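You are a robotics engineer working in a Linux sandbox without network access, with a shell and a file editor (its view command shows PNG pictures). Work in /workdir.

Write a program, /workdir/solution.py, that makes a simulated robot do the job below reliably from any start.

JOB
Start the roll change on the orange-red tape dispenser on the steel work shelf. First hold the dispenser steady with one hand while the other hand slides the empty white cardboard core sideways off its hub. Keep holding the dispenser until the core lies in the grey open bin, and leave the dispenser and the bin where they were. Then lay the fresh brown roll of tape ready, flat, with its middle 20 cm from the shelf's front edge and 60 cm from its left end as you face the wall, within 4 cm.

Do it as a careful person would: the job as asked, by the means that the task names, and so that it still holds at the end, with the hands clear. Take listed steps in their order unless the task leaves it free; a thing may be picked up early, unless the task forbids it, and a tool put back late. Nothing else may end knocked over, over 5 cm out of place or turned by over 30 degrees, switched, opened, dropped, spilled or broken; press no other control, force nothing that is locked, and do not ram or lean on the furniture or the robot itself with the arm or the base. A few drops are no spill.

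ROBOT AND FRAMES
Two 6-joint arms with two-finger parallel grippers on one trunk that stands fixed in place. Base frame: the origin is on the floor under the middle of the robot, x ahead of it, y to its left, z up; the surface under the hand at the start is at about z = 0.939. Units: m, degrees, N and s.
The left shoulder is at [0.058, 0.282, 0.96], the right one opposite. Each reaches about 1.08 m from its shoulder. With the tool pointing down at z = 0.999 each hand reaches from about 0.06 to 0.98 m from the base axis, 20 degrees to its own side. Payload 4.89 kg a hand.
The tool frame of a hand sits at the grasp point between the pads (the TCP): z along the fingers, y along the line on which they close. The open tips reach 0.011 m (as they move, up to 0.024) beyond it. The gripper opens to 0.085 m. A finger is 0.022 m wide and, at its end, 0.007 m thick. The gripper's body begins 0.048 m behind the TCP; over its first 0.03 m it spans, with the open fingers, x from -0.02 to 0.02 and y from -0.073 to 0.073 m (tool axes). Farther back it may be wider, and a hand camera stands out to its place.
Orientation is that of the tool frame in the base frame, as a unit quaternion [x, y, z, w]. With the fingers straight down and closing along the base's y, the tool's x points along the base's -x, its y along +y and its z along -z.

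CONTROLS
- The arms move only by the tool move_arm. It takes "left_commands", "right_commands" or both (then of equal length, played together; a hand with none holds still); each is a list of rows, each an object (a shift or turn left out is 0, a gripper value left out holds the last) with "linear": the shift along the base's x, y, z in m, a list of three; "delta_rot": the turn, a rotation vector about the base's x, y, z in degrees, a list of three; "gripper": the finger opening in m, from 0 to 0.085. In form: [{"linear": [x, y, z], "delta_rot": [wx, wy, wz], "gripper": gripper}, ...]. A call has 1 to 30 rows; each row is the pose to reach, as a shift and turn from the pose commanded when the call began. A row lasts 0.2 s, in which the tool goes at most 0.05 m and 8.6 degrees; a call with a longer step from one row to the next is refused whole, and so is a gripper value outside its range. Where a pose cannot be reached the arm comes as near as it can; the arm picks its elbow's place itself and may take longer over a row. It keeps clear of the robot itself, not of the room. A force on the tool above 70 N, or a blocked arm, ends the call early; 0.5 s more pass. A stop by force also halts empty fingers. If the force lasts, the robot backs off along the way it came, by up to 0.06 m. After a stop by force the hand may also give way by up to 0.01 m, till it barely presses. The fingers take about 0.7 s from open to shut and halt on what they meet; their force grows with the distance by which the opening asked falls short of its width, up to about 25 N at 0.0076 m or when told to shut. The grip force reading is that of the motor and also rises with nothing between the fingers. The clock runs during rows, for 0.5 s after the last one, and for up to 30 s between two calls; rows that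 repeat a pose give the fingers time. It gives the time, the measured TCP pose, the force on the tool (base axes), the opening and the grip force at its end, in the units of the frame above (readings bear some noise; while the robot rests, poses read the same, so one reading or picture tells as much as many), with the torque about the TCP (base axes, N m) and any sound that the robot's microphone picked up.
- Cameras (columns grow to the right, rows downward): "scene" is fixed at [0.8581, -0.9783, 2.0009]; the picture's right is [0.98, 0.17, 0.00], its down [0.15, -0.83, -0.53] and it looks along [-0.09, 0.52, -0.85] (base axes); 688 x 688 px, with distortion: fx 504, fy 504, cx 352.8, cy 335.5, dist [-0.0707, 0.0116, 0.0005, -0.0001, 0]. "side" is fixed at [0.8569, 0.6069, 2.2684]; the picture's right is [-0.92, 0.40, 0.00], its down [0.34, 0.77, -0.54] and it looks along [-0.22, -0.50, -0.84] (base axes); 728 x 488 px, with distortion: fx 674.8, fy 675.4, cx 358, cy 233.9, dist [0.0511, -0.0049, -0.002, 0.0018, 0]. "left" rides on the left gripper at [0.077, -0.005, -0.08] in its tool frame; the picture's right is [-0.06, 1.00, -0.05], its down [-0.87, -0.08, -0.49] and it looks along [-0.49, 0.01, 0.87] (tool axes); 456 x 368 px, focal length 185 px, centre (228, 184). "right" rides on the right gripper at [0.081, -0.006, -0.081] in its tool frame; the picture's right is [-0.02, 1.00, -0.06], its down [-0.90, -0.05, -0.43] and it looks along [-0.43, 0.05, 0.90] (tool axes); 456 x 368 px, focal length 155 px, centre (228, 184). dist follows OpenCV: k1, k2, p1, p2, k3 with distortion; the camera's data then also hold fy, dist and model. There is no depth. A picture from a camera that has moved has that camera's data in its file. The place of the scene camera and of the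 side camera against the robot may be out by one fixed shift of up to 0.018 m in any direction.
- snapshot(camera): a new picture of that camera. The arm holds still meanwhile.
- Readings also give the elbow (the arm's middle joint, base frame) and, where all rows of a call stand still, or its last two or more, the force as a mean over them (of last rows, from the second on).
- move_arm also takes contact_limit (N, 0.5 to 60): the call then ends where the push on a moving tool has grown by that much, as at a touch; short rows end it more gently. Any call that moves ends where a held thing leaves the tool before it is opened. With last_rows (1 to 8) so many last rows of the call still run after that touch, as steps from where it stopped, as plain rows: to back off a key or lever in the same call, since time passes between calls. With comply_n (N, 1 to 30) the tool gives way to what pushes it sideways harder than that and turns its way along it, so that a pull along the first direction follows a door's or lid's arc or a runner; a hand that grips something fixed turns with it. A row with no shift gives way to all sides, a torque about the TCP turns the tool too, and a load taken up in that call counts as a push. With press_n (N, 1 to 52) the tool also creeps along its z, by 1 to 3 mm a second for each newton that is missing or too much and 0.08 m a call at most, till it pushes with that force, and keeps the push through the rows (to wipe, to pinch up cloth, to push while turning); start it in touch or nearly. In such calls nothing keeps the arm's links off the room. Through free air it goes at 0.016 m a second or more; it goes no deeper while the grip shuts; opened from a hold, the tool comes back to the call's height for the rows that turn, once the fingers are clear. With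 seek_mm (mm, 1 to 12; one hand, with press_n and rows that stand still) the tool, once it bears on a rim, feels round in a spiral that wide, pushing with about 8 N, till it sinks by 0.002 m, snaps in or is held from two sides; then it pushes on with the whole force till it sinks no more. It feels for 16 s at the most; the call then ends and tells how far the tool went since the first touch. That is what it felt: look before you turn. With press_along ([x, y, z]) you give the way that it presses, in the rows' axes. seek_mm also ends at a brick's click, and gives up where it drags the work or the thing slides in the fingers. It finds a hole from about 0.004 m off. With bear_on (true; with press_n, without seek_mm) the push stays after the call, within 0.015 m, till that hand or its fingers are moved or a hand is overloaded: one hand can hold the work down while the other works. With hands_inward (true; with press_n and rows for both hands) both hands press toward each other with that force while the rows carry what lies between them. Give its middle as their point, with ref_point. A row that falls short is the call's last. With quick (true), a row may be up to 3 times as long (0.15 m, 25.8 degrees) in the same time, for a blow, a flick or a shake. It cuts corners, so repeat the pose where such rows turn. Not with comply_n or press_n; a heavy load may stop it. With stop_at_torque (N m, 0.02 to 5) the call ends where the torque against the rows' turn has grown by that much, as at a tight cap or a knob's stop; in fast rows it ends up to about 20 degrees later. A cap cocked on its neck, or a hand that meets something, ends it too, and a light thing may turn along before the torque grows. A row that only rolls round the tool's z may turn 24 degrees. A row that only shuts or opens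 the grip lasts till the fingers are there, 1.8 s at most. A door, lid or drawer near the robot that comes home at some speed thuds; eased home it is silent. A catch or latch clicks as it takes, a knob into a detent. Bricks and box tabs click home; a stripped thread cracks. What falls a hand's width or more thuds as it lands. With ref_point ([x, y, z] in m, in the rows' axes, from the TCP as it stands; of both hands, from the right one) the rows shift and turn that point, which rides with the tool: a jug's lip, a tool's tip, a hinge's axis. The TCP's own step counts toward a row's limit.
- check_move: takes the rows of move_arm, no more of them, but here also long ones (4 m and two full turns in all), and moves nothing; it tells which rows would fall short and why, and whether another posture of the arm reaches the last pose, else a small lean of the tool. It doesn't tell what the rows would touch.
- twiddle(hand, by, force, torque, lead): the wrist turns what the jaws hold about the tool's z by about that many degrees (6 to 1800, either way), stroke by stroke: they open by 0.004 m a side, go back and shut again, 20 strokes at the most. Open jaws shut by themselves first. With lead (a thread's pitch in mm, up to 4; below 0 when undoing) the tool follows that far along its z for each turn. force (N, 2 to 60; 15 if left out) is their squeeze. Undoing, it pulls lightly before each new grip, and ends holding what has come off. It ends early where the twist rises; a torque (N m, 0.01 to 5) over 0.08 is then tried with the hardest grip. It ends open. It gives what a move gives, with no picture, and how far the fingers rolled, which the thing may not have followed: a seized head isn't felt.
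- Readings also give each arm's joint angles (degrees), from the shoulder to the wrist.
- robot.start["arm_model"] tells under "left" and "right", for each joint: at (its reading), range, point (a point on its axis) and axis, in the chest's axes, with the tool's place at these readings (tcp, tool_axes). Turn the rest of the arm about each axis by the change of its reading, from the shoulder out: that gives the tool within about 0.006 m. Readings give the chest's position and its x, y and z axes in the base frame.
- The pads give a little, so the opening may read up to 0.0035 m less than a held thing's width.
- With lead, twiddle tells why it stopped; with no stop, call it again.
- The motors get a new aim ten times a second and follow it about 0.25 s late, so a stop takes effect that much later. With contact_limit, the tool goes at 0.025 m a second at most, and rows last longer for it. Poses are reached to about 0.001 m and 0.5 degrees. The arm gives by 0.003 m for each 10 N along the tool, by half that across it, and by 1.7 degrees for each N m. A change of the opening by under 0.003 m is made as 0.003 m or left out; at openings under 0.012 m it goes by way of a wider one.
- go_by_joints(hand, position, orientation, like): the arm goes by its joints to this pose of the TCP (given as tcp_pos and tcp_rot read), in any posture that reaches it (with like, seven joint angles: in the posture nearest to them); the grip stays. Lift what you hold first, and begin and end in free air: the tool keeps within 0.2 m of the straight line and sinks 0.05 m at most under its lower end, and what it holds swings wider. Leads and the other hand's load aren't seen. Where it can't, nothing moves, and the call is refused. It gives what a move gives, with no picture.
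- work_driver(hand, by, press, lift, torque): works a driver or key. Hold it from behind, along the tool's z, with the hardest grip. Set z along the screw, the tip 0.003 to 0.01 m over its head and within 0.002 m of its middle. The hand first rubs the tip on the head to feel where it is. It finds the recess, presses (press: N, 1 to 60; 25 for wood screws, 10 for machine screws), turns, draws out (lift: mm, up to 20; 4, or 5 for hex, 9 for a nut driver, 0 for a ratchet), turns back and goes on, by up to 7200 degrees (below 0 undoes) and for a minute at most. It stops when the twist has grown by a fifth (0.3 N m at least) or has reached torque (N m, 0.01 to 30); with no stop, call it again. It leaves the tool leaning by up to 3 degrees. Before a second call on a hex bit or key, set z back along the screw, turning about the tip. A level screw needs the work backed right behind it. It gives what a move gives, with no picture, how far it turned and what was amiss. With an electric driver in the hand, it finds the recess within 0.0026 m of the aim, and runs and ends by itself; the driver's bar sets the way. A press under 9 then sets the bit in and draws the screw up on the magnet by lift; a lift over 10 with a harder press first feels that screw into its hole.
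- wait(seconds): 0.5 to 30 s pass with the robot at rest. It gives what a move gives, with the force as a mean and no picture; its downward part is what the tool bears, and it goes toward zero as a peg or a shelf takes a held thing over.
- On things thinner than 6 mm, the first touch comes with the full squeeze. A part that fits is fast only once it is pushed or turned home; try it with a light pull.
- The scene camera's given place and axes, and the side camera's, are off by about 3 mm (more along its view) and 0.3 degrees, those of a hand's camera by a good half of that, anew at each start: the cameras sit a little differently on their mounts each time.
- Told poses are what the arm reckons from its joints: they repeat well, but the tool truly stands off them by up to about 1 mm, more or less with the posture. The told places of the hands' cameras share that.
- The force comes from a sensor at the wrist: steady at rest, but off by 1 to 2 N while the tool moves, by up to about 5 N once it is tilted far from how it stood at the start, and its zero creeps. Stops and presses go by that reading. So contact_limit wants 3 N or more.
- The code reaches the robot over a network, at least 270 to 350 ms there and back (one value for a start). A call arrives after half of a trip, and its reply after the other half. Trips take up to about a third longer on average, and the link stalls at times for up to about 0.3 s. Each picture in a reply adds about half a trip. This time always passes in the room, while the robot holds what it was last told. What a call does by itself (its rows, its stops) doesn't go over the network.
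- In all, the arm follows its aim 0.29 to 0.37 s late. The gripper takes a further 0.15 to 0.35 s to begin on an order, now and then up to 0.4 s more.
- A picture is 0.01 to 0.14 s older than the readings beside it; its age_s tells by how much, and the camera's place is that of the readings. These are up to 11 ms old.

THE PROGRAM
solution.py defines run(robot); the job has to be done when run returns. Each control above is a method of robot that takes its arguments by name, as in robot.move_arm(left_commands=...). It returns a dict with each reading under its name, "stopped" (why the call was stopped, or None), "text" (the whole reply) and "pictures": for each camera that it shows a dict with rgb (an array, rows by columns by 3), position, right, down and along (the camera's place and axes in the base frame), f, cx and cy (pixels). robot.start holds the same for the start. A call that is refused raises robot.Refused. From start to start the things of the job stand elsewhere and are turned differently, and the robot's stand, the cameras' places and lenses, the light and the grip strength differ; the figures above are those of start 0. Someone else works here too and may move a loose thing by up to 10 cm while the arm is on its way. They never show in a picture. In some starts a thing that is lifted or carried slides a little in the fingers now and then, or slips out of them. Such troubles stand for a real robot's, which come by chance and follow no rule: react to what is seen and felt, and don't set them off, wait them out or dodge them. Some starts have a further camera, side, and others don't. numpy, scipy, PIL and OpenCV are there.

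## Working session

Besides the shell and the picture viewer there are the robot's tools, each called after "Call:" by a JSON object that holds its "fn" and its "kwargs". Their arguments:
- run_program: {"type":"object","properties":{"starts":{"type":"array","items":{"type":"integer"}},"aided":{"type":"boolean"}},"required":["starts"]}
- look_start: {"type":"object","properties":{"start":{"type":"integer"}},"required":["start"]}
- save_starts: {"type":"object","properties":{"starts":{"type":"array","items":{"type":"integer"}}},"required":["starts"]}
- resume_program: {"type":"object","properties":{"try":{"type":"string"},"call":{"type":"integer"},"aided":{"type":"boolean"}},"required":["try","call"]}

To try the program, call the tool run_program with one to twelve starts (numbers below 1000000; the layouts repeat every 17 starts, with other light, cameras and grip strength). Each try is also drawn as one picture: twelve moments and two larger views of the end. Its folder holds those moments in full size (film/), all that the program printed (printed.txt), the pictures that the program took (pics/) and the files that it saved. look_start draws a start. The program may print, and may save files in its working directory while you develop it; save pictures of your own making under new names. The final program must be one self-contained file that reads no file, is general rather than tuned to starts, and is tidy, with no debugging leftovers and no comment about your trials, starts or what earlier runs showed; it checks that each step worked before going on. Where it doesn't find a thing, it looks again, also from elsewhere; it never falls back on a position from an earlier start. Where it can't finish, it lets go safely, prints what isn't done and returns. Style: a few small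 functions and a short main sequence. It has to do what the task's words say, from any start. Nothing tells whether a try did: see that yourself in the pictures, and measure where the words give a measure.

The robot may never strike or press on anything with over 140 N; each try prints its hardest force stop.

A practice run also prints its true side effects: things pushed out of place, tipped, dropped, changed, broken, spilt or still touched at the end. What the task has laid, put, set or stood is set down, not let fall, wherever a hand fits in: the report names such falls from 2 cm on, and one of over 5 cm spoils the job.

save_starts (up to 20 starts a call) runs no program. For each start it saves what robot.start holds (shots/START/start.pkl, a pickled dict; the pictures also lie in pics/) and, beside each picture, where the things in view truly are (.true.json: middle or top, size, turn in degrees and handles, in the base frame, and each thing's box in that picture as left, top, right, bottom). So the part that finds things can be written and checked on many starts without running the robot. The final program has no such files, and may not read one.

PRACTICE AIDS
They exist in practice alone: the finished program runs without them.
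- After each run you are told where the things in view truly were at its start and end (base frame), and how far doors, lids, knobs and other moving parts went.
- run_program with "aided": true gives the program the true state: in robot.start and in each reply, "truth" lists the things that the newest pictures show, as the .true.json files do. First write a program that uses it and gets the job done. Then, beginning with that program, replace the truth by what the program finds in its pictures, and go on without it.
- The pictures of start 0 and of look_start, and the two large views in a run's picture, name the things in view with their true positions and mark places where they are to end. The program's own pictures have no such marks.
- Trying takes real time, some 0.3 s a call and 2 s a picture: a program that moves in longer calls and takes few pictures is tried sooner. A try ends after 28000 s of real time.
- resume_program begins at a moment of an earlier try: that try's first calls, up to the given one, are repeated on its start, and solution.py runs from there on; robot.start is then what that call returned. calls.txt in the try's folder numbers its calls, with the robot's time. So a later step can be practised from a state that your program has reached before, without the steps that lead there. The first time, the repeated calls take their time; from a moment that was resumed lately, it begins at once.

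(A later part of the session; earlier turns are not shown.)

Call:
{"fn": "run_program", "kwargs": {"starts": [102,104,105,106,107,108,109,110]}}

```text
start 102: the program ran to its end; ended at 416 s after 165 calls; force stops 0; side effects: none; picture: runs/013_start102/film.png
truly, at the start (base frame, m): tape dispenser middle [0.577, 0.274, 0.963], turned -88.0 degrees; empty tape core middle [0.532, 0.268, 0.983], turned 2.0 degrees; core bin top [0.917, 0.027, 0.943], turned 38.0 degrees; roll of packing tape middle [0.604, -0.109, 0.963], turned -69.0 degrees; front work shelf top [0.569, -0.39, 0.939], turned -84.0 degrees; right hub arm middle [0.552, 0.289, 0.984], turned to -0.0 degrees (shut 0.0, open 42.0); brown tape end middle [0.628, -0.063, 0.963], turned to 0.0 degrees (shut 0.0, open 110.0); tape end middle [0.645, -0.076, 0.963], turned to -0.0 degrees (shut 0.0, open 110.0); tape end middle [0.654, -0.096, 0.963], turned to -0.0 degrees (shut 0.0, open 110.0); right tape roller middle [0.66, 0.277, 0.955], turned to 0.0 degrees (shut 0.0, open 360.0)
truly, at the end (base frame, m): 
truly, parts that move: right hub arm turns from 0 (shut) to 42 (open) degrees: -0 at the start, -0 to 4 on the way, -0 at the end; brown tape end turns from 0 (shut) to 110 (open) degrees: 0 at the start, 0 to 0 on the way, 0 at the end; tape end turns from 0 (shut) to 110 (open) degrees: -0 at the start, -0 to -0 on the way, -0 at the end; tape end turns from 0 (shut) to 110 (open) degrees: -0 at the start, -0 to -0 on the way, -0 at the end; right tape roller turns from 0 (shut) to 360 (open) degrees: 0 at the start, 0 to 0 on the way, 0 at the end; tape end turns from 0 (shut) to 110 (open) degrees: -0 at the start, -0 to -0 on the way, -0 at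 the end; tape end turns from 0 (shut) to 110 (open) degrees: 0 at the start, 0 to 0 on the way, 0 at the end; tape end turns from 0 (shut) to 110 (open) degrees: 0 at the start, 0 to 0 on the way, 0 at the end
Not done: the core is not in the bin and the fresh roll is not laid ready, because the core could not be taken to the bin.

start 104: the program ran to its end; ended at 155 s after 65 calls; force stops 0; side effects: none; picture: runs/013_start104/film.png
truly, at the start (base frame, m): tape dispenser middle [0.598, 0.252, 0.973], turned -84.0 degrees; empty tape core middle [0.553, 0.243, 0.993], turned 6.0 degrees; core bin top [0.985, -0.174, 0.953], turned 133.0 degrees; roll of packing tape middle [0.664, -0.087, 0.973], turned -60.0 degrees; front work shelf top [0.52, -0.415, 0.949], turned -91.0 degrees; right hub arm middle [0.571, 0.265, 0.994], turned to -0.0 degrees (shut 0.0, open 42.0); right tape roller middle [0.68, 0.26, 0.965], turned to 0.0 degrees (shut 0.0, open 360.0); tape end middle [0.716, -0.088, 0.973], turned to -0.0 degrees (shut 0.0, open 110.0); tape end middle [0.699, -0.049, 0.973], turned to -0.0 degrees (shut 0.0, open 110.0); roll of packing tape middle [0.779, -0.473, 0.973], turned 109.0 degrees
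truly, at the end (base frame, m): tape dispenser middle [0.598, 0.252, 0.973], turned -84.0 degrees; empty tape core middle [1.008, -0.161, 0.994], turned -5.0 degrees; core bin top [0.985, -0.174, 0.953], turned 133.0 degrees; roll of packing tape middle [0.599, 0.014, 0.973], turned -61.0 degrees; front work shelf top [0.52, -0.415, 0.949], turned -91.0 degrees; right hub arm middle [0.571, 0.265, 0.994], turned to -0.0 degrees (shut 0.0, open 42.0); tape end middle [0.651, 0.014, 0.973], turned to 0.0 degrees (shut 0.0, open 110.0); tape end middle [0.634, 0.052, 0.973], turned to 0.0 degrees (shut 0.0, open 110.0); brown tape end middle [0.615, 0.063, 0.973], turned to 0.0 degrees (shut 0.0, open 110.0); right tape roller middle [0.68, 0.26, 0.965], turned to -0.1 degrees (shut 0.0, open 360.0)
truly, parts that move: right hub arm turns from 0 (shut) to 42 (open) degrees: -0 at the start, -0 to 3.9 on the way, -0 at the end; right tape roller turns from 0 (shut) to 360 (open) degrees: 0 at the start, -0.1 to 0 on the way, -0.1 at the end; tape end turns from 0 (shut) to 110 (open) degrees: -0 at the start, -0 to -0 on the way, 0 at the end; tape end turns from 0 (shut) to 110 (open) degrees: -0 at the start, -0 to -0 on the way, -0 at the end; tape end turns from 0 (shut) to 110 (open) degrees: 0 at the start, 0 to 0 on the way, 0 at the end; tape end turns from 0 (shut) to 110 (open) degrees: 0 at the start, 0 to 0 on the way, 0 at the end; brown tape end turns from 0 (shut) to 110 (open) degrees: 0 at the start, 0 to 0 on the way, 0 at the end; tape end turns from 0 (shut) to 110 (open) degrees: 0 at the start, 0 to 0 on the way, 0 at the end
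Done: the core lies in the bin and the fresh roll is ready.

start 105: the program ran to its end; ended at 155 s after 65 calls; force stops 0; side effects: none; picture: runs/013_start105/film.png
truly, at the start (base frame, m): tape dispenser middle [0.602, 0.344, 0.955], turned -84.0 degrees; empty tape core middle [0.557, 0.335, 0.976], turned 6.0 degrees; core bin top [0.925, -0.127, 0.935], turned 83.0 degrees; roll of packing tape middle [0.521, -0.232, 0.955], turned -97.0 degrees; front work shelf top [0.526, -0.308, 0.932], turned -91.0 degrees; right hub arm middle [0.576, 0.357, 0.976], turned to -0.0 degrees (shut 0.0, open 42.0); right tape roller middle [0.684, 0.353, 0.948], turned to 0.0 degrees (shut 0.0, open 360.0)
truly, at the end (base frame, m): tape dispenser middle [0.602, 0.344, 0.955], turned -84.0 degrees; empty tape core middle [0.917, -0.129, 0.976], turned -53.0 degrees; core bin top [0.925, -0.127, 0.936], turned 83.0 degrees; roll of packing tape middle [0.611, 0.124, 0.955], turned -100.0 degrees; front work shelf top [0.526, -0.308, 0.932], turned -91.0 degrees; right hub arm middle [0.575, 0.357, 0.976], turned to -0.0 degrees (shut 0.0, open 42.0); right tape roller middle [0.684, 0.353, 0.948], turned to -0.0 degrees (shut 0.0, open 360.0); core bin middle [0.925, -0.127, 0.994], turned 83.0 degrees
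truly, parts that move: right hub arm turns from 0 (shut) to 42 (open) degrees: -0 at the start, -0 to 4.1 on the way, -0 at the end; right tape roller turns from 0 (shut) to 360 (open) degrees: 0 at the start, 0 to 0 on the way, -0 at the end; tape end turns from 0 (shut) to 110 (open) degrees: 0 at the start, 0 to 0 on the way, 0 at the end; tape end turns from 0 (shut) to 110 (open) degrees: -0 at the start, -0 to -0 on the way, -0 at the end; tape end turns from 0 (shut) to 110 (open) degrees: 0 at the start, 0 to 0 on the way, 0 at the end; tape end turns from 0 (shut) to 110 (open) degrees: 0 at the start, 0 to 0 on the way, 0 at the end; tape end turns from 0 (shut) to 110 (open) degrees: 0 at the start, 0 to 0 on the way, 0 at the end; tape end turns from 0 (shut) to 110 (open) degrees: 0 at the start, 0 to 0 on the way, 0 at the end
Done: the core lies in the bin and the fresh roll is ready.

start 106: the program ran to its end; ended at 154 s after 65 calls; force stops 0; side effects: none; picture: runs/013_start106/film.png
truly, at the start (base frame, m): tape dispenser middle [0.619, 0.224, 0.957], turned -77.0 degrees; empty tape core middle [0.575, 0.21, 0.977], turned 13.0 degrees; core bin top [0.796, -0.272, 0.937], turned -150.0 degrees; roll of packing tape middle [0.511, -0.171, 0.957], turned -85.0 degrees; front work shelf top [0.521, -0.442, 0.933], turned -92.0 degrees; right hub arm middle [0.591, 0.234, 0.978], turned to -0.0 degrees (shut 0.0, open 42.0); core bin middle [0.796, -0.272, 0.995], turned -150.0 degrees; roll of packing tape middle [0.677, -0.502, 0.957], turned 108.0 degrees; right tape roller middle [0.699, 0.243, 0.949], turned to 0.0 degrees (shut 0.0, open 360.0)
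truly, at the end (base frame, m): tape dispenser middle [0.618, 0.225, 0.957], turned -77.0 degrees; empty tape core middle [0.786, -0.265, 0.978], turned -20.0 degrees; core bin top [0.796, -0.272, 0.937], turned -150.0 degrees; roll of packing tape middle [0.611, -0.014, 0.957], turned -86.0 degrees; front work shelf top [0.521, -0.442, 0.933], turned -92.0 degrees; right hub arm middle [0.591, 0.235, 0.978], turned to -0.0 degrees (shut 0.0, open 42.0); right tape roller middle [0.699, 0.243, 0.949], turned to 0.0 degrees (shut 0.0, open 360.0); core bin middle [0.796, -0.272, 0.995], turned -150.0 degrees
truly, parts that move: right hub arm turns from 0 (shut) to 42 (open) degrees: -0 at the start, -0 to 3.7 on the way, -0 at the end; right tape roller turns from 0 (shut) to 360 (open) degrees: 0 at the start, 0 to 0 on the way, 0 at the end; tape end turns from 0 (shut) to 110 (open) degrees: -0 at the start, -0 to -0 on the way, -0 at the end; tape end turns from 0 (shut) to 110 (open) degrees: 0 at the start, 0 to 0 on the way, 0 at the end; tape end turns from 0 (shut) to 110 (open) degrees: 0 at the start, 0 to 0 on the way, 0 at the end; tape end turns from 0 (shut) to 110 (open) degrees: 0 at the start, 0 to 0 on the way, 0 at the end; tape end turns from 0 (shut) to 110 (open) degrees: 0 at the start, 0 to 0 on the way, 0 at the end
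Done: the core lies in the bin and the fresh roll is ready.

start 107: the program ran to its end; ended at 118 s after 54 calls; force stops 0; side effects: core broken; picture: runs/013_start107/film.png
truly, at the start (base frame, m): tape dispenser middle [0.602, 0.267, 0.959], turned -84.0 degrees; empty tape core middle [0.557, 0.258, 0.98], turned 6.0 degrees; core bin top [0.963, -0.294, 0.939], turned -44.0 degrees; roll of packing tape middle [0.569, -0.371, 0.959], turned -85.0 degrees; front work shelf top [0.522, -0.404, 0.936], turned -91.0 degrees; right hub arm middle [0.575, 0.281, 0.98], turned to -0.0 degrees (shut 0.0, open 42.0); right tape roller middle [0.684, 0.275, 0.952], turned to 0.0 degrees (shut 0.0, open 360.0); tape end middle [0.621, -0.372, 0.959], turned to -0.0 degrees (shut 0.0, open 110.0)
truly, at the end (base frame, m): tape dispenser middle [0.601, 0.264, 0.959], turned -83.0 degrees; empty tape core middle [0.562, 0.191, 0.98], turned -47.0 degrees; core bin top [0.963, -0.294, 0.939], turned -44.0 degrees; roll of packing tape middle [0.569, -0.371, 0.959], turned -85.0 degrees; front work shelf top [0.522, -0.404, 0.936], turned -91.0 degrees; right hub arm middle [0.575, 0.277, 0.98], turned to -0.0 degrees (shut 0.0, open 42.0); right tape roller middle [0.683, 0.274, 0.952], turned to 0.0 degrees (shut 0.0, open 360.0); tape end middle [0.621, -0.372, 0.959], turned to -0.0 degrees (shut 0.0, open 110.0); roll of packing tape middle [0.709, -0.571, 0.959], turned 109.0 degrees
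truly, parts that move: right hub arm turns from 0 (shut) to 42 (open) degrees: -0 at the start, -0 to 4 on the way, -0 at the end; right tape roller turns from 0 (shut) to 360 (open) degrees: 0 at the start, 0 to 0 on the way, 0 at the end; tape end turns from 0 (shut) to 110 (open) degrees: -0 at the start, -0 to -0 on the way, -0 at the end; brown tape end turns from 0 (shut) to 110 (open) degrees: 0 at the start, 0 to 0 on the way, 0 at the end; tape end turns from 0 (shut) to 110 (open) degrees: -0 at the start, -0 to -0 on the way, -0 at the end; tape end turns from 0 (shut) to 110 (open) degrees: -0 at the start, -0 to -0 on the way, -0 at the end; tape end turns from 0 (shut) to 110 (open) degrees: -0 at the start, -0 to -0 on the way, -0 at the end; tape end turns from 0 (shut) to 110 (open) degrees: 0 at the start, 0 to 0 on the way, 0 at the end
Not done: the core is not in the bin and the fresh roll is not laid ready, because the core was not found.

start 108: the program ran to its end; ended at 294 s after 128 calls; force stops 0; side effects: none; picture: runs/013_start108/film.png
truly, at the start (base frame, m): tape dispenser middle [0.576, 0.242, 0.973], turned -90.0 degrees; empty tape core middle [0.531, 0.238, 0.993], turned 0.0 degrees; core bin top [0.988, -0.227, 0.953], turned 148.0 degrees; roll of packing tape middle [0.638, -0.205, 0.973], turned -56.0 degrees; front work shelf top [0.592, -0.431, 0.949], turned -84.0 degrees; right hub arm middle [0.551, 0.258, 0.994], turned to -0.0 degrees (shut 0.0, open 42.0); roll of packing tape middle [0.781, -0.415, 0.973], turned 116.0 degrees; right tape roller middle [0.659, 0.241, 0.965], turned to 0.0 degrees (shut 0.0, open 360.0)
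truly, at the end (base frame, m): tape dispenser middle [0.576, 0.242, 0.973], turned -90.0 degrees; empty tape core middle [0.959, -0.222, 0.977], turned 114.0 degrees; core bin top [0.988, -0.227, 0.953], turned 148.0 degrees; roll of packing tape middle [0.638, -0.205, 0.973], turned -56.0 degrees; front work shelf top [0.592, -0.431, 0.949], turned -84.0 degrees; right hub arm middle [0.551, 0.258, 0.994], turned to -0.0 degrees (shut 0.0, open 42.0); right tape roller middle [0.659, 0.241, 0.965], turned to -0.0 degrees (shut 0.0, open 360.0); roll of packing tape middle [0.781, -0.415, 0.973], turned 116.0 degrees; roll of packing tape middle [0.817, -0.551, 0.973], turned -134.0 degrees; core bin middle [0.988, -0.227, 1.012], turned 148.0 degrees
truly, parts that move: right hub arm turns from 0 (shut) to 42 (open) degrees: -0 at the start, -0 to 3.9 on the way, -0 at the end; right tape roller turns from 0 (shut) to 360 (open) degrees: 0 at the start, 0 to 0 on the way, -0 at the end; tape end turns from 0 (shut) to 110 (open) degrees: -0 at the start, -0 to -0 on the way, -0 at the end; brown tape end turns from 0 (shut) to 110 (open) degrees: 0 at the start, 0 to 0 on the way, 0 at the end; tape end turns from 0 (shut) to 110 (open) degrees: 0 at the start, 0 to 0 on the way, 0 at the end; tape end turns from 0 (shut) to 110 (open) degrees: 0 at the start, 0 to 0 on the way, 0 at the end; blue hub arm turns from 0 (shut) to 42 (open) degrees: 1.6 at the start, 1.6 to 1.6 on the way, 1.6 at the end; tape end turns from 0 (shut) to 110 (open) degrees: 0 at the start, 0 to 0 on the way, 0 at the end
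Not done: the core is not in the bin and the fresh roll is not laid ready, because the core could not be taken to the bin.

start 109: the program ran to its end; ended at 151 s after 65 calls; force stops 0; side effects: none; picture: runs/013_start109/film.png
truly, at the start (base frame, m): tape dispenser middle [0.595, 0.254, 0.969], turned -72.0 degrees; empty tape core middle [0.553, 0.236, 0.989], turned 17.0 degrees; core bin top [0.931, -0.154, 0.949], turned -64.0 degrees; roll of packing tape middle [0.46, -0.136, 0.969], turned -95.0 degrees; front work shelf top [0.539, -0.418, 0.945], turned -89.0 degrees; tape end middle [0.466, -0.188, 0.969], turned to -0.0 degrees (shut 0.0, open 110.0); tape end middle [0.511, -0.146, 0.969], turned to 0.0 degrees (shut 0.0, open 110.0); tape end middle [0.51, -0.124, 0.969], turned to -0.0 degrees (shut 0.0, open 110.0); right hub arm middle [0.567, 0.262, 0.99], turned to -0.0 degrees (shut 0.0, open 42.0); brown tape end middle [0.501, -0.105, 0.969], turned to -0.0 degrees (shut 0.0, open 110.0); right tape roller middle [0.674, 0.279, 0.961], turned to 0.0 degrees (shut 0.0, open 360.0); tape end middle [0.601, -0.443, 0.969], turned to 0.0 degrees (shut 0.0, open 110.0); roll of packing tape middle [0.644, -0.472, 0.969], turned 111.0 degrees
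truly, at the end (base frame, m): tape dispenser middle [0.595, 0.254, 0.969], turned -72.0 degrees; empty tape core middle [0.942, -0.156, 0.99], turned -21.0 degrees; roll of packing tape middle [0.611, 0.012, 0.969], turned -96.0 degrees; front work shelf top [0.539, -0.418, 0.945], turned -89.0 degrees; right hub arm middle [0.567, 0.262, 0.99], turned to -0.0 degrees (shut 0.0, open 42.0); tape end middle [0.662, 0.001, 0.969], turned to 0.0 degrees (shut 0.0, open 110.0); tape end middle [0.662, 0.023, 0.969], turned to 0.0 degrees (shut 0.0, open 110.0); right tape roller middle [0.674, 0.279, 0.961], turned to -0.0 degrees (shut 0.0, open 360.0); tape end middle [0.601, -0.443, 0.969], turned to 0.0 degrees (shut 0.0, open 110.0); core bin middle [0.931, -0.154, 1.007], turned -64.0 degrees; tape end middle [0.593, -0.464, 0.969], turned to 0.0 degrees (shut 0.0, open 110.0)
truly, parts that move: tape end turns from 0 (shut) to 110 (open) degrees: -0 at the start, -0 to -0 on the way, -0 at the end; tape end turns from 0 (shut) to 110 (open) degrees: 0 at the start, 0 to 0 on the way, 0 at the end; tape end turns from 0 (shut) to 110 (open) degrees: -0 at the start, -0 to -0 on the way, -0 at the end; right hub arm turns from 0 (shut) to 42 (open) degrees: -0 at the start, -0 to 4.1 on the way, -0 at the end; brown tape end turns from 0 (shut) to 110 (open) degrees: -0 at the start, -0 to -0 on the way, -0 at the end; right tape roller turns from 0 (shut) to 360 (open) degrees: 0 at the start, 0 to 0 on the way, -0 at the end; tape end turns from 0 (shut) to 110 (open) degrees: 0 at the start, 0 to 0 on the way, 0 at the end; tape end turns from 0 (shut) to 110 (open) degrees: -0 at the start, -0 to -0 on the way, -0 at the end
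Done: the core lies in the bin and the fresh roll is ready.

start 110: the program ran to its end; ended at 226 s after 97 calls; force stops 0; side effects: none; picture: runs/013_start110/film.png
truly, at the start (base frame, m): tape dispenser middle [0.586, 0.288, 0.972], turned -103.0 degrees; empty tape core middle [0.541, 0.294, 0.992], turned -13.0 degrees; core bin top [0.927, -0.16, 0.952], turned 137.0 degrees; roll of packing tape middle [0.537, -0.252, 0.972], turned -55.0 degrees; front work shelf top [0.55, -0.382, 0.948], turned -88.0 degrees; right hub arm middle [0.565, 0.309, 0.993], turned to -0.0 degrees (shut 0.0, open 42.0); right tape roller middle [0.667, 0.269, 0.964], turned to 0.0 degrees (shut 0.0, open 360.0)
truly, at the end (base frame, m): tape dispenser middle [0.586, 0.288, 0.972], turned -103.0 degrees; empty tape core middle [0.935, -0.156, 0.993], turned -3.0 degrees; core bin top [0.927, -0.16, 0.952], turned 137.0 degrees; roll of packing tape middle [0.61, 0.05, 0.972], turned -55.0 degrees; front work shelf top [0.55, -0.382, 0.948], turned -88.0 degrees; right hub arm middle [0.565, 0.309, 0.993], turned to -0.0 degrees (shut 0.0, open 42.0); right tape roller middle [0.666, 0.269, 0.964], turned to -0.0 degrees (shut 0.0, open 360.0); core bin middle [0.927, -0.16, 1.011], turned 137.0 degrees
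truly, parts that move: right hub arm turns from 0 (shut) to 42 (open) degrees: -0 at the start, -0 to 3.9 on the way, -0 at the end; right tape roller turns from 0 (shut) to 360 (open) degrees: 0 at the start, 0 to 0 on the way, -0 at the end; tape end turns from 0 (shut) to 110 (open) degrees: -0 at the start, -0 to -0 on the way, 0 at the end; tape end turns from 0 (shut) to 110 (open) degrees: -0 at the start, -0 to -0 on the way, -0 at the end; tape end turns from 0 (shut) to 110 (open) degrees: 0 at the start, 0 to 0 on the way, 0 at the end; tape end turns from 0 (shut) to 110 (open) degrees: -0 at the start, -0 to -0 on the way, -0 at the end; brown tape end turns from 0 (shut) to 110 (open) degrees: 0 at the start, 0 to 0 on the way, 0 at the end; tape end turns from 0 (shut) to 110 (open) degrees: -0 at the start, -0 to -0 on the way, 0 at the end
Done: the core lies in the bin and the fresh roll is ready.
```

```bash
cd /workdir; sed -n '/hold_disp/,$p' runs/013_start107/log.txt | cut -c1-200 | head -50; echo; sed -n '/take_core/,$p' runs/013_start102/log.txt | cut -c1-200 | grep -v snap | head -70
```

```text
>> hold_dispenser
13 l 24.7 9 [0.6348, 0.2706, 1.0507] e [-0.0, -0.5, 0.0] F [0.9, -0.4, 1.3] w 0.0851 0.2  
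14 snap 6 left
   fit DISPENSER 1 0.62 [0.6012, 0.2675, 0.9343, 5.9077] d [0.3, -0.1, 0.0, -0.1]
15 l 30.1 3 [0.6348, 0.2713, 0.9606] e [-0.2, 0.3, -0.2] F [0.9, 0.2, 0.6] w 0.0851 0.1  
16 snap 7 left
   fit DISPENSER 1 0.28 [0.6027, 0.2683, 0.9343, 5.5617] d [1.6, 0.7, 0.0, -0.3]
17 l 34.3 8 [0.6347, 0.2713, 0.9611] e [-0.1, 0.0, 0.5] F [1.0, 0.0, 0.6] w 0.0788 75.5  
18 wait [0.0788, 75.1, 0.0851, 0.0] 
>> take_core
19 r 40.6 20 [0.5643, 0.1826, 1.0251] e [0.2, -0.6, 0.5] F [-0.1, 2.1, -0.9] w 0.0851 0.0  
20 snap 8 right
   fit CORE_ON_EDGE 1 0.55 [0.5565, 0.2596, 0.9378, 5.8955] d [0.2, 0.9, 0.0, -0.0]
21 r 46.4 3 [0.5573, 0.2489, 0.9775] e [-0.3, 0.2, -0.3] F [-0.3, 2.1, -1.5] w 0.0851 0.1  
22 snap 9 right
   fit CORE_ON_EDGE 1 0.43 [0.5573, 0.2587, 0.9378, 5.4051] d [0.8, -0.9, 0.0, -0.5]
23 r 50.1 8 [0.5573, 0.2489, 0.9778] e [0.0, 0.0, 0.3] F [-0.7, 2.0, -1.3] w 0.0815 28.7  
24 wait [0.0788, 75.4, 0.0815, 29.3] 
25 wait [0.0788, 75.2, 0.0815, 28.6] 
26 r 54.5 3 [0.5586, 0.2491, 0.9887] e [0.3, 0.1, -0.1] F [0.0, 2.5, -2.1] w 0.0815 29.1  
27 wait [0.0788, 75.6, 0.0815, 28.5] 
28 r 58.0 15 [0.5608, 0.2294, 0.9891] e [-4.7, 50.0, 0.3] F [0.9, 1.7, -1.5] w 0.0851 0.0 stopped in row 7 (right hand): the force on the tool changed by as much as  
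29 wait [0.0788, 75.0, 0.0801, 17.5] 
30 r 62.8 11 [0.5666, 0.1798, 0.9878] e [1.1, 0.4, -1.0] F [0.4, 2.0, -1.6] w 0.078 0.0 stopped in row 11 (right hand): the held thing left the tool; the commanded crack
31 r 65.8 8 [0.5665, 0.1798, 0.9879] e [-0.1, 0.0, 0.1] F [0.4, 2.1, -1.7] w 0.0847 0.2  
32 r 67.2 2 [0.5655, 0.1792, 1.0189] e [0.0, -0.2, 0.1] F [-0.3, 2.1, -2.1] w 0.0847 0.1  
33 r 69.8 8 [0.5654, 0.1792, 1.0189] e [-0.1, 0.0, 0.0] F [-0.3, 2.3, -2.2] w 0.0847 0.1  
>> find_core
34 r 72.5 8 [0.5636, 0.1832, 1.025] e [-0.5, 0.1, 0.2] F [0.5, 2.0, -1.1] w 0.0847 0.0  
35 snap 10 right
   fit CORE_ON_EDGE 1 0.31 [0.5572, 0.2706, 0.9378, 8.2011] d [-1.1, 31.9, 0.0, 2.3]
36 r 77.9 19 [0.5248, 0.0047, 1.2244] e [0.6, -0.5, 0.1] F [-0.1, -0.3, 0.1] w 0.0847 0.1  
37 snap 11 right
38 r 80.6 6 [0.6526, -0.0777, 1.2232] e [0.0, -0.3, -1.1] F [-0.9, 0.0, -0.2] w 0.0847 0.1  
39 snap 12 right
   fit CORE_ON_EDGE 2 0.22 [0.8557, -0.3148, 0.9343, -43.2059] d [203.1, -237.1, 0.0, -42.1]
   fit CORE_FLAT 2 0.24 [0.3499, 0.0134, 0.9343, -1.1424] d [-302.7, 91.1, 0.0, 0.0]
40 r 85.7 6 [0.7382, -0.0908, 1.224] e [-63.9, 9.5, -0.3] F [-0.4, -0.1, 0.0] w 0.0847 0.1  
41 snap 13 right
   fit CORE_ON_EDGE 2 0.27 [1.0055, 0.1094, 0.9343, 26.5646] d [267.3, 200.2, 0.0, 27.7]
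   fit CORE_FLAT 2 0.22 [0.8715, -0.3065, 0.9343, -1.1424] d [133.3, -215.7, 0.0, 0.0]
42 r 90.1 7 [0.7421, -0.0946, 1.2228] e [-138.4, 87.3, -1.5] F [0.2, 0.0, -0.1] w 0.0847 0.0  
43 snap 14 right
   fit CORE_ON_EDGE 2 0.25 [0.5595, 0.1918, 0.9343, 90.3483] d [-182.6, 286.4, 0.0, 91.5]
   fit CORE_FLAT 2 0.28 [1.0172, -0.2086, 0.9343, -1.1424] d [275.1, -114.0, 0.0, 0.0]
44 r 95.4 10 [0.7935, -0.2281, 1.2221] e [-53.5, 133.2, -2.2] F [0.2, 0.8, -0.5] w 0.0847 0.1  
45 snap 15 right
   fit CORE_ON_EDGE 2 0.2 [1.1082, -0.2992, 0.9343, -88.5896] d [314.7, -71.1, 0.0, -87.4]
   fit CORE_FLAT 2 0.21 [0.5937, -0.3421, 0.9343, -1.1424] d [-199.8, -114.0, 0.0, 0.0]
46 r 101.0 8 [0.5967, -0.3264, 1.2242] e [-0.9, -0.1, -0.1] F [0.8, -0.1, -0.3] w 0.0847 0.0  

>> take_core
19 r 42.0 21 [0.5347, 0.1927, 1.028] e [0.7, 0.1, 0.2] F [0.9, 1.0, 0.8] w 0.0853 0.0  
   fit CORE_ON_EDGE 1 0.45 [0.5329, 0.2703, 0.9407, 2.4873] d [1.3, 1.6, 0.0, 0.3]
21 r 48.0 3 [0.5331, 0.2595, 0.9807] e [-0.3, 0.2, 0.0] F [1.1, 1.0, 1.3] w 0.0853 0.0  
   fit CORE_ON_EDGE 1 0.41 [0.5332, 0.2691, 0.9407, 1.3197] d [0.3, -1.2, 0.0, -1.2]
23 r 51.8 8 [0.5327, 0.2593, 0.9809] e [-0.4, -0.2, 0.2] F [1.0, 1.2, 2.6] w 0.0804 8.0  
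24 wait [0.0788, 54.4, 0.0804, 8.5] 
25 wait [0.0788, 53.3, 0.0804, 8.5] 
26 r 56.1 3 [0.5337, 0.2594, 0.9914] e [0.0, -0.0, -0.5] F [1.5, 1.0, -0.2] w 0.0804 7.8  
27 wait [0.0788, 54.0, 0.0804, 8.4] 
28 r 61.5 15 [0.5368, 0.1892, 0.9916] e [0.5, -0.3, -0.3] F [1.1, 1.7, 0.5] w 0.0804 7.4  
>> lay_in_bin
>> way_into_bin
<< way_into_bin [[0.8799, 0.0355, 1.1417, 26.0436, -40.715, 135.219], [0.9262, -0.0247, 0.9917, 42.6424, -37.5766, 135.219]]
29 r 69.7 30 [0.7718, 0.0846, 1.1475] e [0.3, 0.5, 0.3] F [1.2, 1.3, 1.7] w 0.0804 7.4  
30 r 73.3 13 [0.8799, 0.0354, 1.1413] e [0.0, -0.1, -0.4] F [1.0, 1.8, 2.8] w 0.0804 8.7  
31 wait [0.0788, 53.9, 0.0804, 7.6] 
   fit BIN 1 0.32 [0.9586, -0.0265, 0.9372, 38.4085] d [39.7, -57.1, 0.0, -0.3]
>> find_bin
33 r 81.4 25 [0.7616, -0.0809, 1.2277] e [-0.4, -0.2, 0.5] F [0.5, -0.3, 0.3] w 0.0804 8.0  
35 r 84.8 9 [0.7563, -0.3232, 1.227] e [-0.0, -0.7, -0.2] F [-0.2, 0.3, 0.3] w 0.0804 7.6  
   fit BIN 2 0.22 [0.9196, 0.0314, 0.9372, 38.9635] d [101.8, 166.7, 0.0, 33.2]
37 r 90.2 7 [0.8426, -0.1824, 1.2274] e [-0.1, 0.7, 0.2] F [-0.3, -0.4, 0.4] w 0.0804 7.5  
   fit BIN 2 0.28 [0.9188, 0.0311, 0.9372, 38.5152] d [101.1, 166.5, 0.0, 32.7]
39 r 99.4 25 [0.8803, 0.0354, 1.1417] e [0.4, -0.1, 0.0] F [0.8, 0.9, 2.3] w 0.0804 8.4  
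40 r 102.8 5 [0.8946, 0.0168, 1.0942] e [-34.4, 45.2, 111.5] F [0.7, 1.2, 2.4] w 0.0804 8.1 stopped in row 2 (right hand): the force on the tool changed by as much as  
41 wait [0.0788, 53.9, 0.0804, 7.8] 
42 r 105.8 3 [0.8796, 0.035, 1.1422] e [-0.3, -0.5, 0.5] F [0.9, 1.3, 2.3] w 0.0804 7.7  
>> find_bin
43 r 111.8 25 [0.7625, -0.0806, 1.2267] e [0.5, 0.1, -0.5] F [0.2, -0.1, 0.1] w 0.0804 8.0  
45 r 115.2 9 [0.7564, -0.3226, 1.2274] e [0.1, -0.1, 0.2] F [-0.2, -0.2, 0.5] w 0.0804 8.1  
   fit BIN 2 0.21 [0.9193, 0.03, 0.9372, 39.2147] d [101.5, 165.3, 0.0, 33.4]
47 r 120.8 7 [0.8423, -0.1832, 1.2269] e [-0.4, -0.1, -0.3] F [-0.1, -0.7, 0.3] w 0.0804 8.4  
   fit BIN 2 0.26 [0.9186, 0.0298, 0.9372, 38.8606] d [100.9, 165.1, 0.0, 33.1]
>> way_into_bin
<< way_into_bin [[0.9252, -0.0197, 1.1413, 45.7327, -31.9118, -57.0653], [0.8619, 0.0531, 0.9913, 26.1414, -49.9997, -57.0653]]
49 r 129.6 16 [0.9253, -0.0196, 1.1412] e [0.1, 0.1, -0.1] F [1.6, 2.0, 2.9] w 0.0804 8.5  
50 wait [0.0788, 53.8, 0.0804, 7.6] 
   fit BIN 1 0.25 [0.9161, 0.0268, 0.9372, 38.6896] d [-2.5, -3.0, 0.0, -0.2]
52 r 135.2 5 [0.9059, 0.0028, 1.0961] e [47.8, -54.6, 113.8] F [1.2, 1.4, 2.4] w 0.0804 7.5 stopped in row 2 (right hand): the force on the tool changed by as much as  
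53 wait [0.0788, 53.9, 0.0804, 8.3] 
54 r 138.2 3 [0.9252, -0.0197, 1.1414] e [0.0, -0.0, 0.1] F [1.2, 1.9, 1.6] w 0.0804 9.2  
>> find_bin
55 r 142.5 16 [0.7622, -0.0804, 1.2272] e [0.2, 0.3, 0.0] F [-0.1, -0.2, -0.3] w 0.0804 7.6  
57 r 145.8 9 [0.7565, -0.3226, 1.2272] e [0.2, -0.1, 0.0] F [0.1, -0.1, 0.2] w 0.0804 8.2  
   fit BIN 2 0.24 [0.9171, 0.0309, 0.9372, 38.6954] d [99.3, 166.2, 0.0, 32.9]
>> way_into_bin
<< way_into_bin [[0.9339, -0.0285, 1.1418, 25.4586, -35.602, 134.616], [0.9158, -0.0135, 0.9918, 42.641, -37.7482, 134.616]]
59 r 156.3 25 [0.9334, -0.0286, 1.1418] e [-0.5, -0.1, 0.0] F [0.4, 1.1, 2.1] w 0.0804 8.2  
60 wait [0.0788, 53.9, 0.0804, 8.0] 
   fit BIN 1 0.2 [0.9173, 0.023, 0.9372, 38.3145] d [0.2, -7.9, 0.0, -0.4]
62 r 161.8 5 [0.9272, -0.0232, 1.0915] e [12.5, -10.6, 108.7] F [0.9, 1.1, 2.0] w 0.0804 8.5 stopped in row 2 (right hand): the force on the tool changed by as much as  
63 wait [0.0788, 54.3, 0.0804, 8.3] 
64 r 164.8 3 [0.9339, -0.029, 1.1414] e [0.0, -0.5, -0.4] F [0.7, 1.2, 2.0] w 0.0804 7.8  
>> find_bin
65 r 170.8 25 [0.7619, -0.081, 1.2274] e [-0.1, -0.3, 0.2] F [0.3, 0.0, 0.1] w 0.0804 8.4  
67 r 174.2 9 [0.7563, -0.3222, 1.2273] e [-0.0, 0.3, 0.1] F [0.3, 0.4, 0.0] w 0.0804 8.5  
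   fit BIN 2 0.23 [0.9164, 0.0304, 0.9372, 38.4568] d [98.7, 165.7, 0.0, 32.7]
>> way_into_bin
<< way_into_bin [[0.9192, -0.0052, 1.1435, 16.4235, -38.0915, 41.8789], [0.9127, 0.0426, 0.9935, 1.6298, -23.2637, 41.8789]]
69 r 182.2 12 [0.9199, -0.0044, 1.144] e [0.7, 0.8, 0.5] F [0.5, 0.6, 2.1] w 0.0804 7.9  
70 wait [0.0788, 54.0, 0.0804, 8.0] 
   fit BIN 1 0.27 [0.9136, 0.0282, 0.9372, 37.3338] d [-2.8, -2.2, 0.0, -1.1]
72 r 192.1 5 [0.913, 0.0427, 0.9929] e [0.7, -2.7, 8.4] F [0.0, 0.1, 1.8] w 0.0804 8.1 stopped in row 5 (right hand): the force on the tool changed by as much as  
73 r 194.9 8 [0.9131, 0.0425, 0.9929] e [0.1, -0.2, 0.0] F [0.2, -0.2, 1.3] w 0.0853 0.0  
74 r 197.6 8 [0.919, -0.0053, 1.1437] e [-0.2, -0.1, 0.2] F [0.8, 0.9, 1.6] w 0.0853 0.0  
   fit CORE_ON_EDGE 1 0.21 [0.8741, 0.1159, 0.9412, 38.2063] d [-42.4, 85.5, 0.0, -0.3]
   fit CORE_FLAT 1 0.23 [0.8977, -0.064, 0.9412, 38.4568] d [-18.7, -94.4, 0.0, 0.0]
<< lay_in_bin 0.0
76 r 201.2 8 [0.919, -0.0053, 1.1438] e [0.0, 0.0, 0.1] F [0.9, 0.8, 1.8] w 0.0853 0.0  
```

```bash
cd /workdir; ls runs/013_start102/film runs/013_start107/film; cat runs/013_start107/printed.txt | head; sed -n '/lay_in_bin/,$p' runs/013_start108/log.txt | cut -c1-200 | grep -v snap | head -50;  sed -n '/lay_in_bin/,$p' runs/013_start110/log.txt | cut -c1-200 | grep -v snap | head -40
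```

```text
runs/013_start102/film:
00_0s.png
01_26s.png
02_42s.png
03_70s.png
04_90s.png
05_121s.png
06_146s.png
07_184s.png
08_221s.png
09_281s.png
10_337s.png
11_416s.png

runs/013_start107/film:
00_0s.png
01_12s.png
02_19s.png
03_30s.png
04_41s.png
05_51s.png
06_58s.png
07_72s.png
08_86s.png
09_101s.png
10_108s.png
11_118s.png
Not done: the core is not in the bin and the fresh roll is not laid ready, because the core was not found.
>> lay_in_bin
>> way_into_bin
<< way_into_bin [[0.9866, -0.2388, 1.156, -7.9987, -34.9925, -35.0329], [0.9786, -0.2356, 1.006, -1.2589, -15.0877, -35.0329]]
29 r 67.0 21 [0.9869, -0.2395, 1.1563] e [0.3, -0.7, 0.3] F [0.1, 2.5, -0.9] w 0.08 7.5  
30 wait [0.0787, 74.2, 0.08, 7.8] 
   fit BIN 1 0.41 [0.9872, -0.2273, 0.949, 147.9055] d [-3.0, -0.4, 0.0, 0.6]
32 r 76.3 4 [0.979, -0.2359, 1.0051] e [0.9, -0.5, 8.1] F [0.4, 1.2, 0.1] w 0.08 8.0 stopped in row 4 (right hand): the force on the tool changed by as much as  
33 r 79.2 8 [0.979, -0.2358, 1.0052] e [0.0, 0.1, 0.1] F [0.4, 1.5, 0.2] w 0.0853 0.0  
34 r 81.7 8 [0.9863, -0.2395, 1.156] e [-0.3, -0.7, 0.0] F [0.4, 2.2, -0.6] w 0.0853 0.0  
   fit CORE_ON_EDGE 1 0.25 [1.0013, -0.1445, 0.953, 131.5546] d [11.1, 82.4, 0.0, -15.8]
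   fit CORE_FLAT 1 0.21 [0.96, -0.2223, 0.953, 147.3281] d [-30.2, 4.7, 0.0, 0.0]
<< lay_in_bin 0.0
36 r 85.2 8 [0.9861, -0.2391, 1.1565] e [-0.2, 0.4, 0.5] F [0.4, 2.0, -0.7] w 0.0853 0.0  
>> find_core
37 r 90.0 20 [0.5294, 0.1623, 1.0393] e [-0.8, 0.9, -0.2] F [0.0, 0.8, -1.2] w 0.0853 0.1  
   fit CORE_ON_EDGE 1 0.3 [0.5355, 0.2208, 0.9525, 1.1566] d [5.2, 3.4, 0.0, 1.4]
39 r 96.1 22 [0.5442, -0.0286, 1.239] e [0.4, -0.8, 0.0] F [0.2, 1.2, -0.4] w 0.0853 0.0  
41 r 98.7 6 [0.6823, -0.0931, 1.2382] e [0.5, -0.2, -0.8] F [-0.2, -0.5, -0.4] w 0.0853 0.0  
   fit CORE_ON_EDGE 2 0.27 [0.4318, -0.3901, 0.949, 6.8053] d [-250.5, -297.0, 0.0, 0.5]
   fit CORE_FLAT 2 0.16 [0.4076, -0.1104, 0.949, 6.3257] d [-274.7, -17.3, 0.0, 0.0]
43 r 103.3 6 [0.729, -0.0938, 1.2375] e [-104.1, 2.5, -1.5] F [0.9, 1.0, -0.7] w 0.0853 0.0  
   fit CORE_ON_EDGE 2 0.22 [1.0344, -0.3624, 0.949, 63.9451] d [305.4, -268.6, 0.0, 57.6]
   fit CORE_FLAT 2 0.19 [1.0006, 0.1626, 0.949, 6.3257] d [271.6, 256.4, 0.0, 0.0]
45 r 108.1 8 [0.7316, -0.0964, 1.2374] e [-189.8, 70.6, -1.6] F [0.2, 0.0, -0.2] w 0.0853 0.1  
   fit CORE_ON_EDGE 2 0.34 [1.0224, -0.3404, 0.949, -29.1284] d [290.8, -244.0, 0.0, -35.5]
   fit CORE_FLAT 2 0.29 [1.0354, -0.3659, 0.949, 6.3257] d [303.8, -269.5, 0.0, 0.0]
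>> find_bin
47 r 113.1 5 [0.7847, -0.1214, 1.2393] e [-0.9, 0.3, 0.3] F [0.3, 1.0, -0.6] w 0.0853 0.1  
49 r 116.3 9 [0.7832, -0.3636, 1.2394] e [1.0, -0.1, 0.4] F [1.0, 1.6, -0.3] w 0.0853 0.0  
   fit BIN 2 0.34 [0.9903, -0.2272, 0.949, 147.4365] d [148.4, -51.4, 0.0, 141.1]
>> take_core
51 r 122.4 25 [0.8754, -0.3541, 1.2067] e [-147.0, -13.7, 117.7] F [-0.6, 1.5, 0.3] w 0.0853 0.0  
   fit CORE_ON_EDGE 1 0.24 [1.027, -0.347, 0.949, -36.2347] d [4.6, -6.7, 0.0, -7.1]
53 r 125.6 8 [0.8752, -0.3545, 1.2067] e [-0.2, -0.4, 0.0] F [-0.1, 1.8, 0.2] w 0.0853 0.0  
>> find_core
54 r 130.6 20 [0.53, 0.1614, 1.0393] e [-0.2, -0.0, -0.2] F [-0.4, 1.4, -1.6] w 0.0853 0.0  
   fit CORE_ON_EDGE 1 0.28 [0.5356, 0.2203, 0.9525, 0.7406] d [5.3, 2.8, 0.0, 1.0]
56 r 136.6 22 [0.5436, -0.0279, 1.2389] e [-0.2, -0.1, -0.1] F [0.7, 0.0, -0.2] w 0.0853 0.1  
58 r 139.2 6 [0.6819, -0.0927, 1.2392] e [0.1, 0.2, 0.2] F [-0.1, 0.7, -0.3] w 0.0853 0.0  
   fit CORE_ON_EDGE 2 0.24 [0.4331, -0.3939, 0.949, 7.2019] d [-248.8, -301.2, 0.0, 0.9]
   fit CORE_FLAT 2 0.18 [0.4006, -0.114, 0.949, 6.3257] d [-281.3, -21.3, 0.0, 0.0]
60 r 143.9 6 [0.728, -0.0948, 1.238] e [-105.1, 1.5, -1.0] F [0.7, 1.1, -0.7] w 0.0853 0.0  
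   fit CORE_ON_EDGE 2 0.22 [0.5052, -0.1281, 0.949, 6.998] d [-222.8, -33.3, 0.0, 0.7]
   fit CORE_FLAT 2 0.17 [0.9598, 0.1349, 0.949, 6.3257] d [231.8, 229.7, 0.0, 0.0]
62 r 148.2 8 [0.7308, -0.0967, 1.2376] e [-190.6, 70.3, -1.4] F [0.4, 0.7, -0.1] w 0.0853 0.1  
   fit CORE_ON_EDGE 2 0.37 [1.0214, -0.3432, 0.949, -29.3866] d [290.6, -246.5, 0.0, -35.7]
   fit CORE_FLAT 2 0.26 [1.0012, 0.1569, 0.949, 6.3257] d [270.4, 253.6, 0.0, 0.0]
>> find_bin
64 r 153.2 5 [0.7855, -0.1209, 1.2386] e [-0.1, 0.8, -0.4] F [0.3, 1.8, -0.5] w 0.0853 0.1  
66 r 156.6 9 [0.7826, -0.364, 1.239] e [0.4, -0.5, 0.0] F [0.1, 1.6, 0.1] w 0.0853 0.0  
>> lay_in_bin
>> way_into_bin
<< way_into_bin [[0.9407, -0.1643, 1.1521, 29.9519, -24.8608, -85.1785], [0.9343, -0.1505, 1.0021, 13.5734, -8.7465, -85.1785]]
29 r 65.3 20 [0.9406, -0.1645, 1.152] e [-0.1, -0.2, -0.1] F [-2.1, -1.3, -1.9] w 0.0804 8.9  
30 wait [0.0788, 60.6, 0.0804, 9.1] 
   fit BIN 1 0.35 [0.9276, -0.1593, 0.9483, 136.9028] d [-1.2, 0.7, 0.0, 0.5]
32 r 74.5 5 [0.9349, -0.1503, 1.0025] e [1.0, -0.6, 9.4] F [-0.6, -0.1, -0.9] w 0.0804 9.5 stopped in row 5 (right hand): the force on the tool changed by as much as  
33 r 77.5 8 [0.9349, -0.1503, 1.0026] e [0.0, 0.0, 0.1] F [-0.9, -0.3, -1.2] w 0.0852 0.1  
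34 r 80.0 8 [0.9408, -0.1639, 1.152] e [0.1, 0.4, -0.1] F [-1.4, -1.5, -2.6] w 0.0852 0.0  
   fit CORE_ON_EDGE 1 0.3 [0.9572, -0.1559, 0.9523, 177.487] d [28.3, 4.1, 0.0, 41.1]
   fit CORE_FLAT 1 0.26 [0.9352, -0.1472, 0.9523, 136.4036] d [6.3, 12.8, 0.0, 0.0]
<< lay_in_bin 0.0
36 r 83.4 8 [0.9407, -0.1639, 1.1519] e [-0.1, 0.0, -0.1] F [-1.5, -1.5, -2.5] w 0.0852 0.0  
>> find_core
37 r 88.1 19 [0.5227, 0.2204, 1.0389] e [-0.7, 0.1, 0.1] F [-1.0, -0.9, -1.1] w 0.0852 0.1  
   fit CORE_ON_EDGE 1 0.31 [0.5486, 0.3078, 0.9518, -10.3212] d [12.7, 33.0, 0.0, 2.5]
39 r 94.3 23 [0.5317, 0.0268, 1.2389] e [0.3, -0.1, 0.6] F [-0.3, 1.1, -0.8] w 0.0852 0.0  
41 r 96.9 6 [0.6649, -0.0483, 1.2375] e [0.4, -0.4, -0.8] F [-0.7, 0.5, -0.8] w 0.0852 0.0  
   fit CORE_ON_EDGE 2 0.29 [0.9438, -0.1595, 0.9483, -1.6882] d [278.9, -111.2, 0.0, -4.0]
   fit CORE_FLAT 2 0.26 [0.3612, 0.0391, 0.9483, 2.2776] d [-303.7, 87.4, 0.0, 0.0]
43 r 101.6 6 [0.7064, -0.0527, 1.2371] e [-108.8, 9.2, -1.2] F [-0.7, 0.2, 0.0] w 0.0852 0.2  
   fit CORE_ON_EDGE 2 0.29 [0.9425, -0.1579, 0.9483, -2.8274] d [236.1, -105.2, 0.0, -5.1]
   fit CORE_FLAT 2 0.23 [0.9615, -0.2383, 0.9483, 2.2776] d [255.1, -185.6, 0.0, 0.0]
45 r 105.9 8 [0.709, -0.0551, 1.2359] e [-189.3, 83.6, -2.4] F [-0.8, 0.8, -0.2] w 0.0852 0.0  
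   fit CORE_ON_EDGE 2 0.36 [0.9476, -0.2257, 0.9483, -32.4623] d [238.6, -170.6, 0.0, -34.7]
   fit CORE_FLAT 2 0.28 [0.9696, 0.1492, 0.9483, 2.2776] d [260.6, 204.3, 0.0, 0.0]
>> find_bin
47 r 111.0 5 [0.7661, -0.084, 1.2389] e [0.1, -0.1, 0.6] F [-0.9, -0.2, -0.3] w 0.0852 0.2  
49 r 114.2 9 [0.7457, -0.3247, 1.2382] e [0.1, 0.2, -0.1] F [-0.8, -0.5, -0.9] w 0.0852 0.1  
   fit BIN 2 0.4 [0.9296, -0.1601, 0.9483, 136.1527] d [111.2, -18.3, 0.0, 133.9]
>> take_core
51 r 121.0 24 [0.8593, -0.2684, 1.1912] e [-88.3, -42.7, 102.9] F [-0.5, -0.5, -0.4] w 0.0852 0.1  
   fit CORE_ON_EDGE 1 0.3 [0.9541, -0.1569, 0.9483, -13.2447] d [6.5, 68.8, 0.0, 19.2]
53 r 124.4 8 [0.8588, -0.2682, 1.1914] e [-0.5, 0.2, 0.2] F [-0.4, -0.5, -0.4] w 0.0852 0.1  
>> find_core
54 r 129.2 19 [0.5235, 0.2199, 1.0385] e [0.1, -0.4, -0.3] F [-1.3, -0.7, -1.6] w 0.0852 0.1  
   fit CORE_ON_EDGE 1 0.31 [0.5483, 0.3073, 0.9518, -11.3452] d [12.4, 32.5, 0.0, 1.5]
56 r 135.5 23 [0.5314, 0.0269, 1.2383] e [-0.0, 0.0, 0.0] F [0.4, 0.2, -0.9] w 0.0852 0.0  
58 r 138.1 6 [0.6647, -0.0484, 1.2378] e [0.2, -0.5, -0.5] F [-0.2, 0.7, -0.3] w 0.0852 0.2  
   fit CORE_ON_EDGE 2 0.29 [0.8284, -0.1757, 0.9483, -25.7061] d [163.7, -127.3, 0.0, -28.0]
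```

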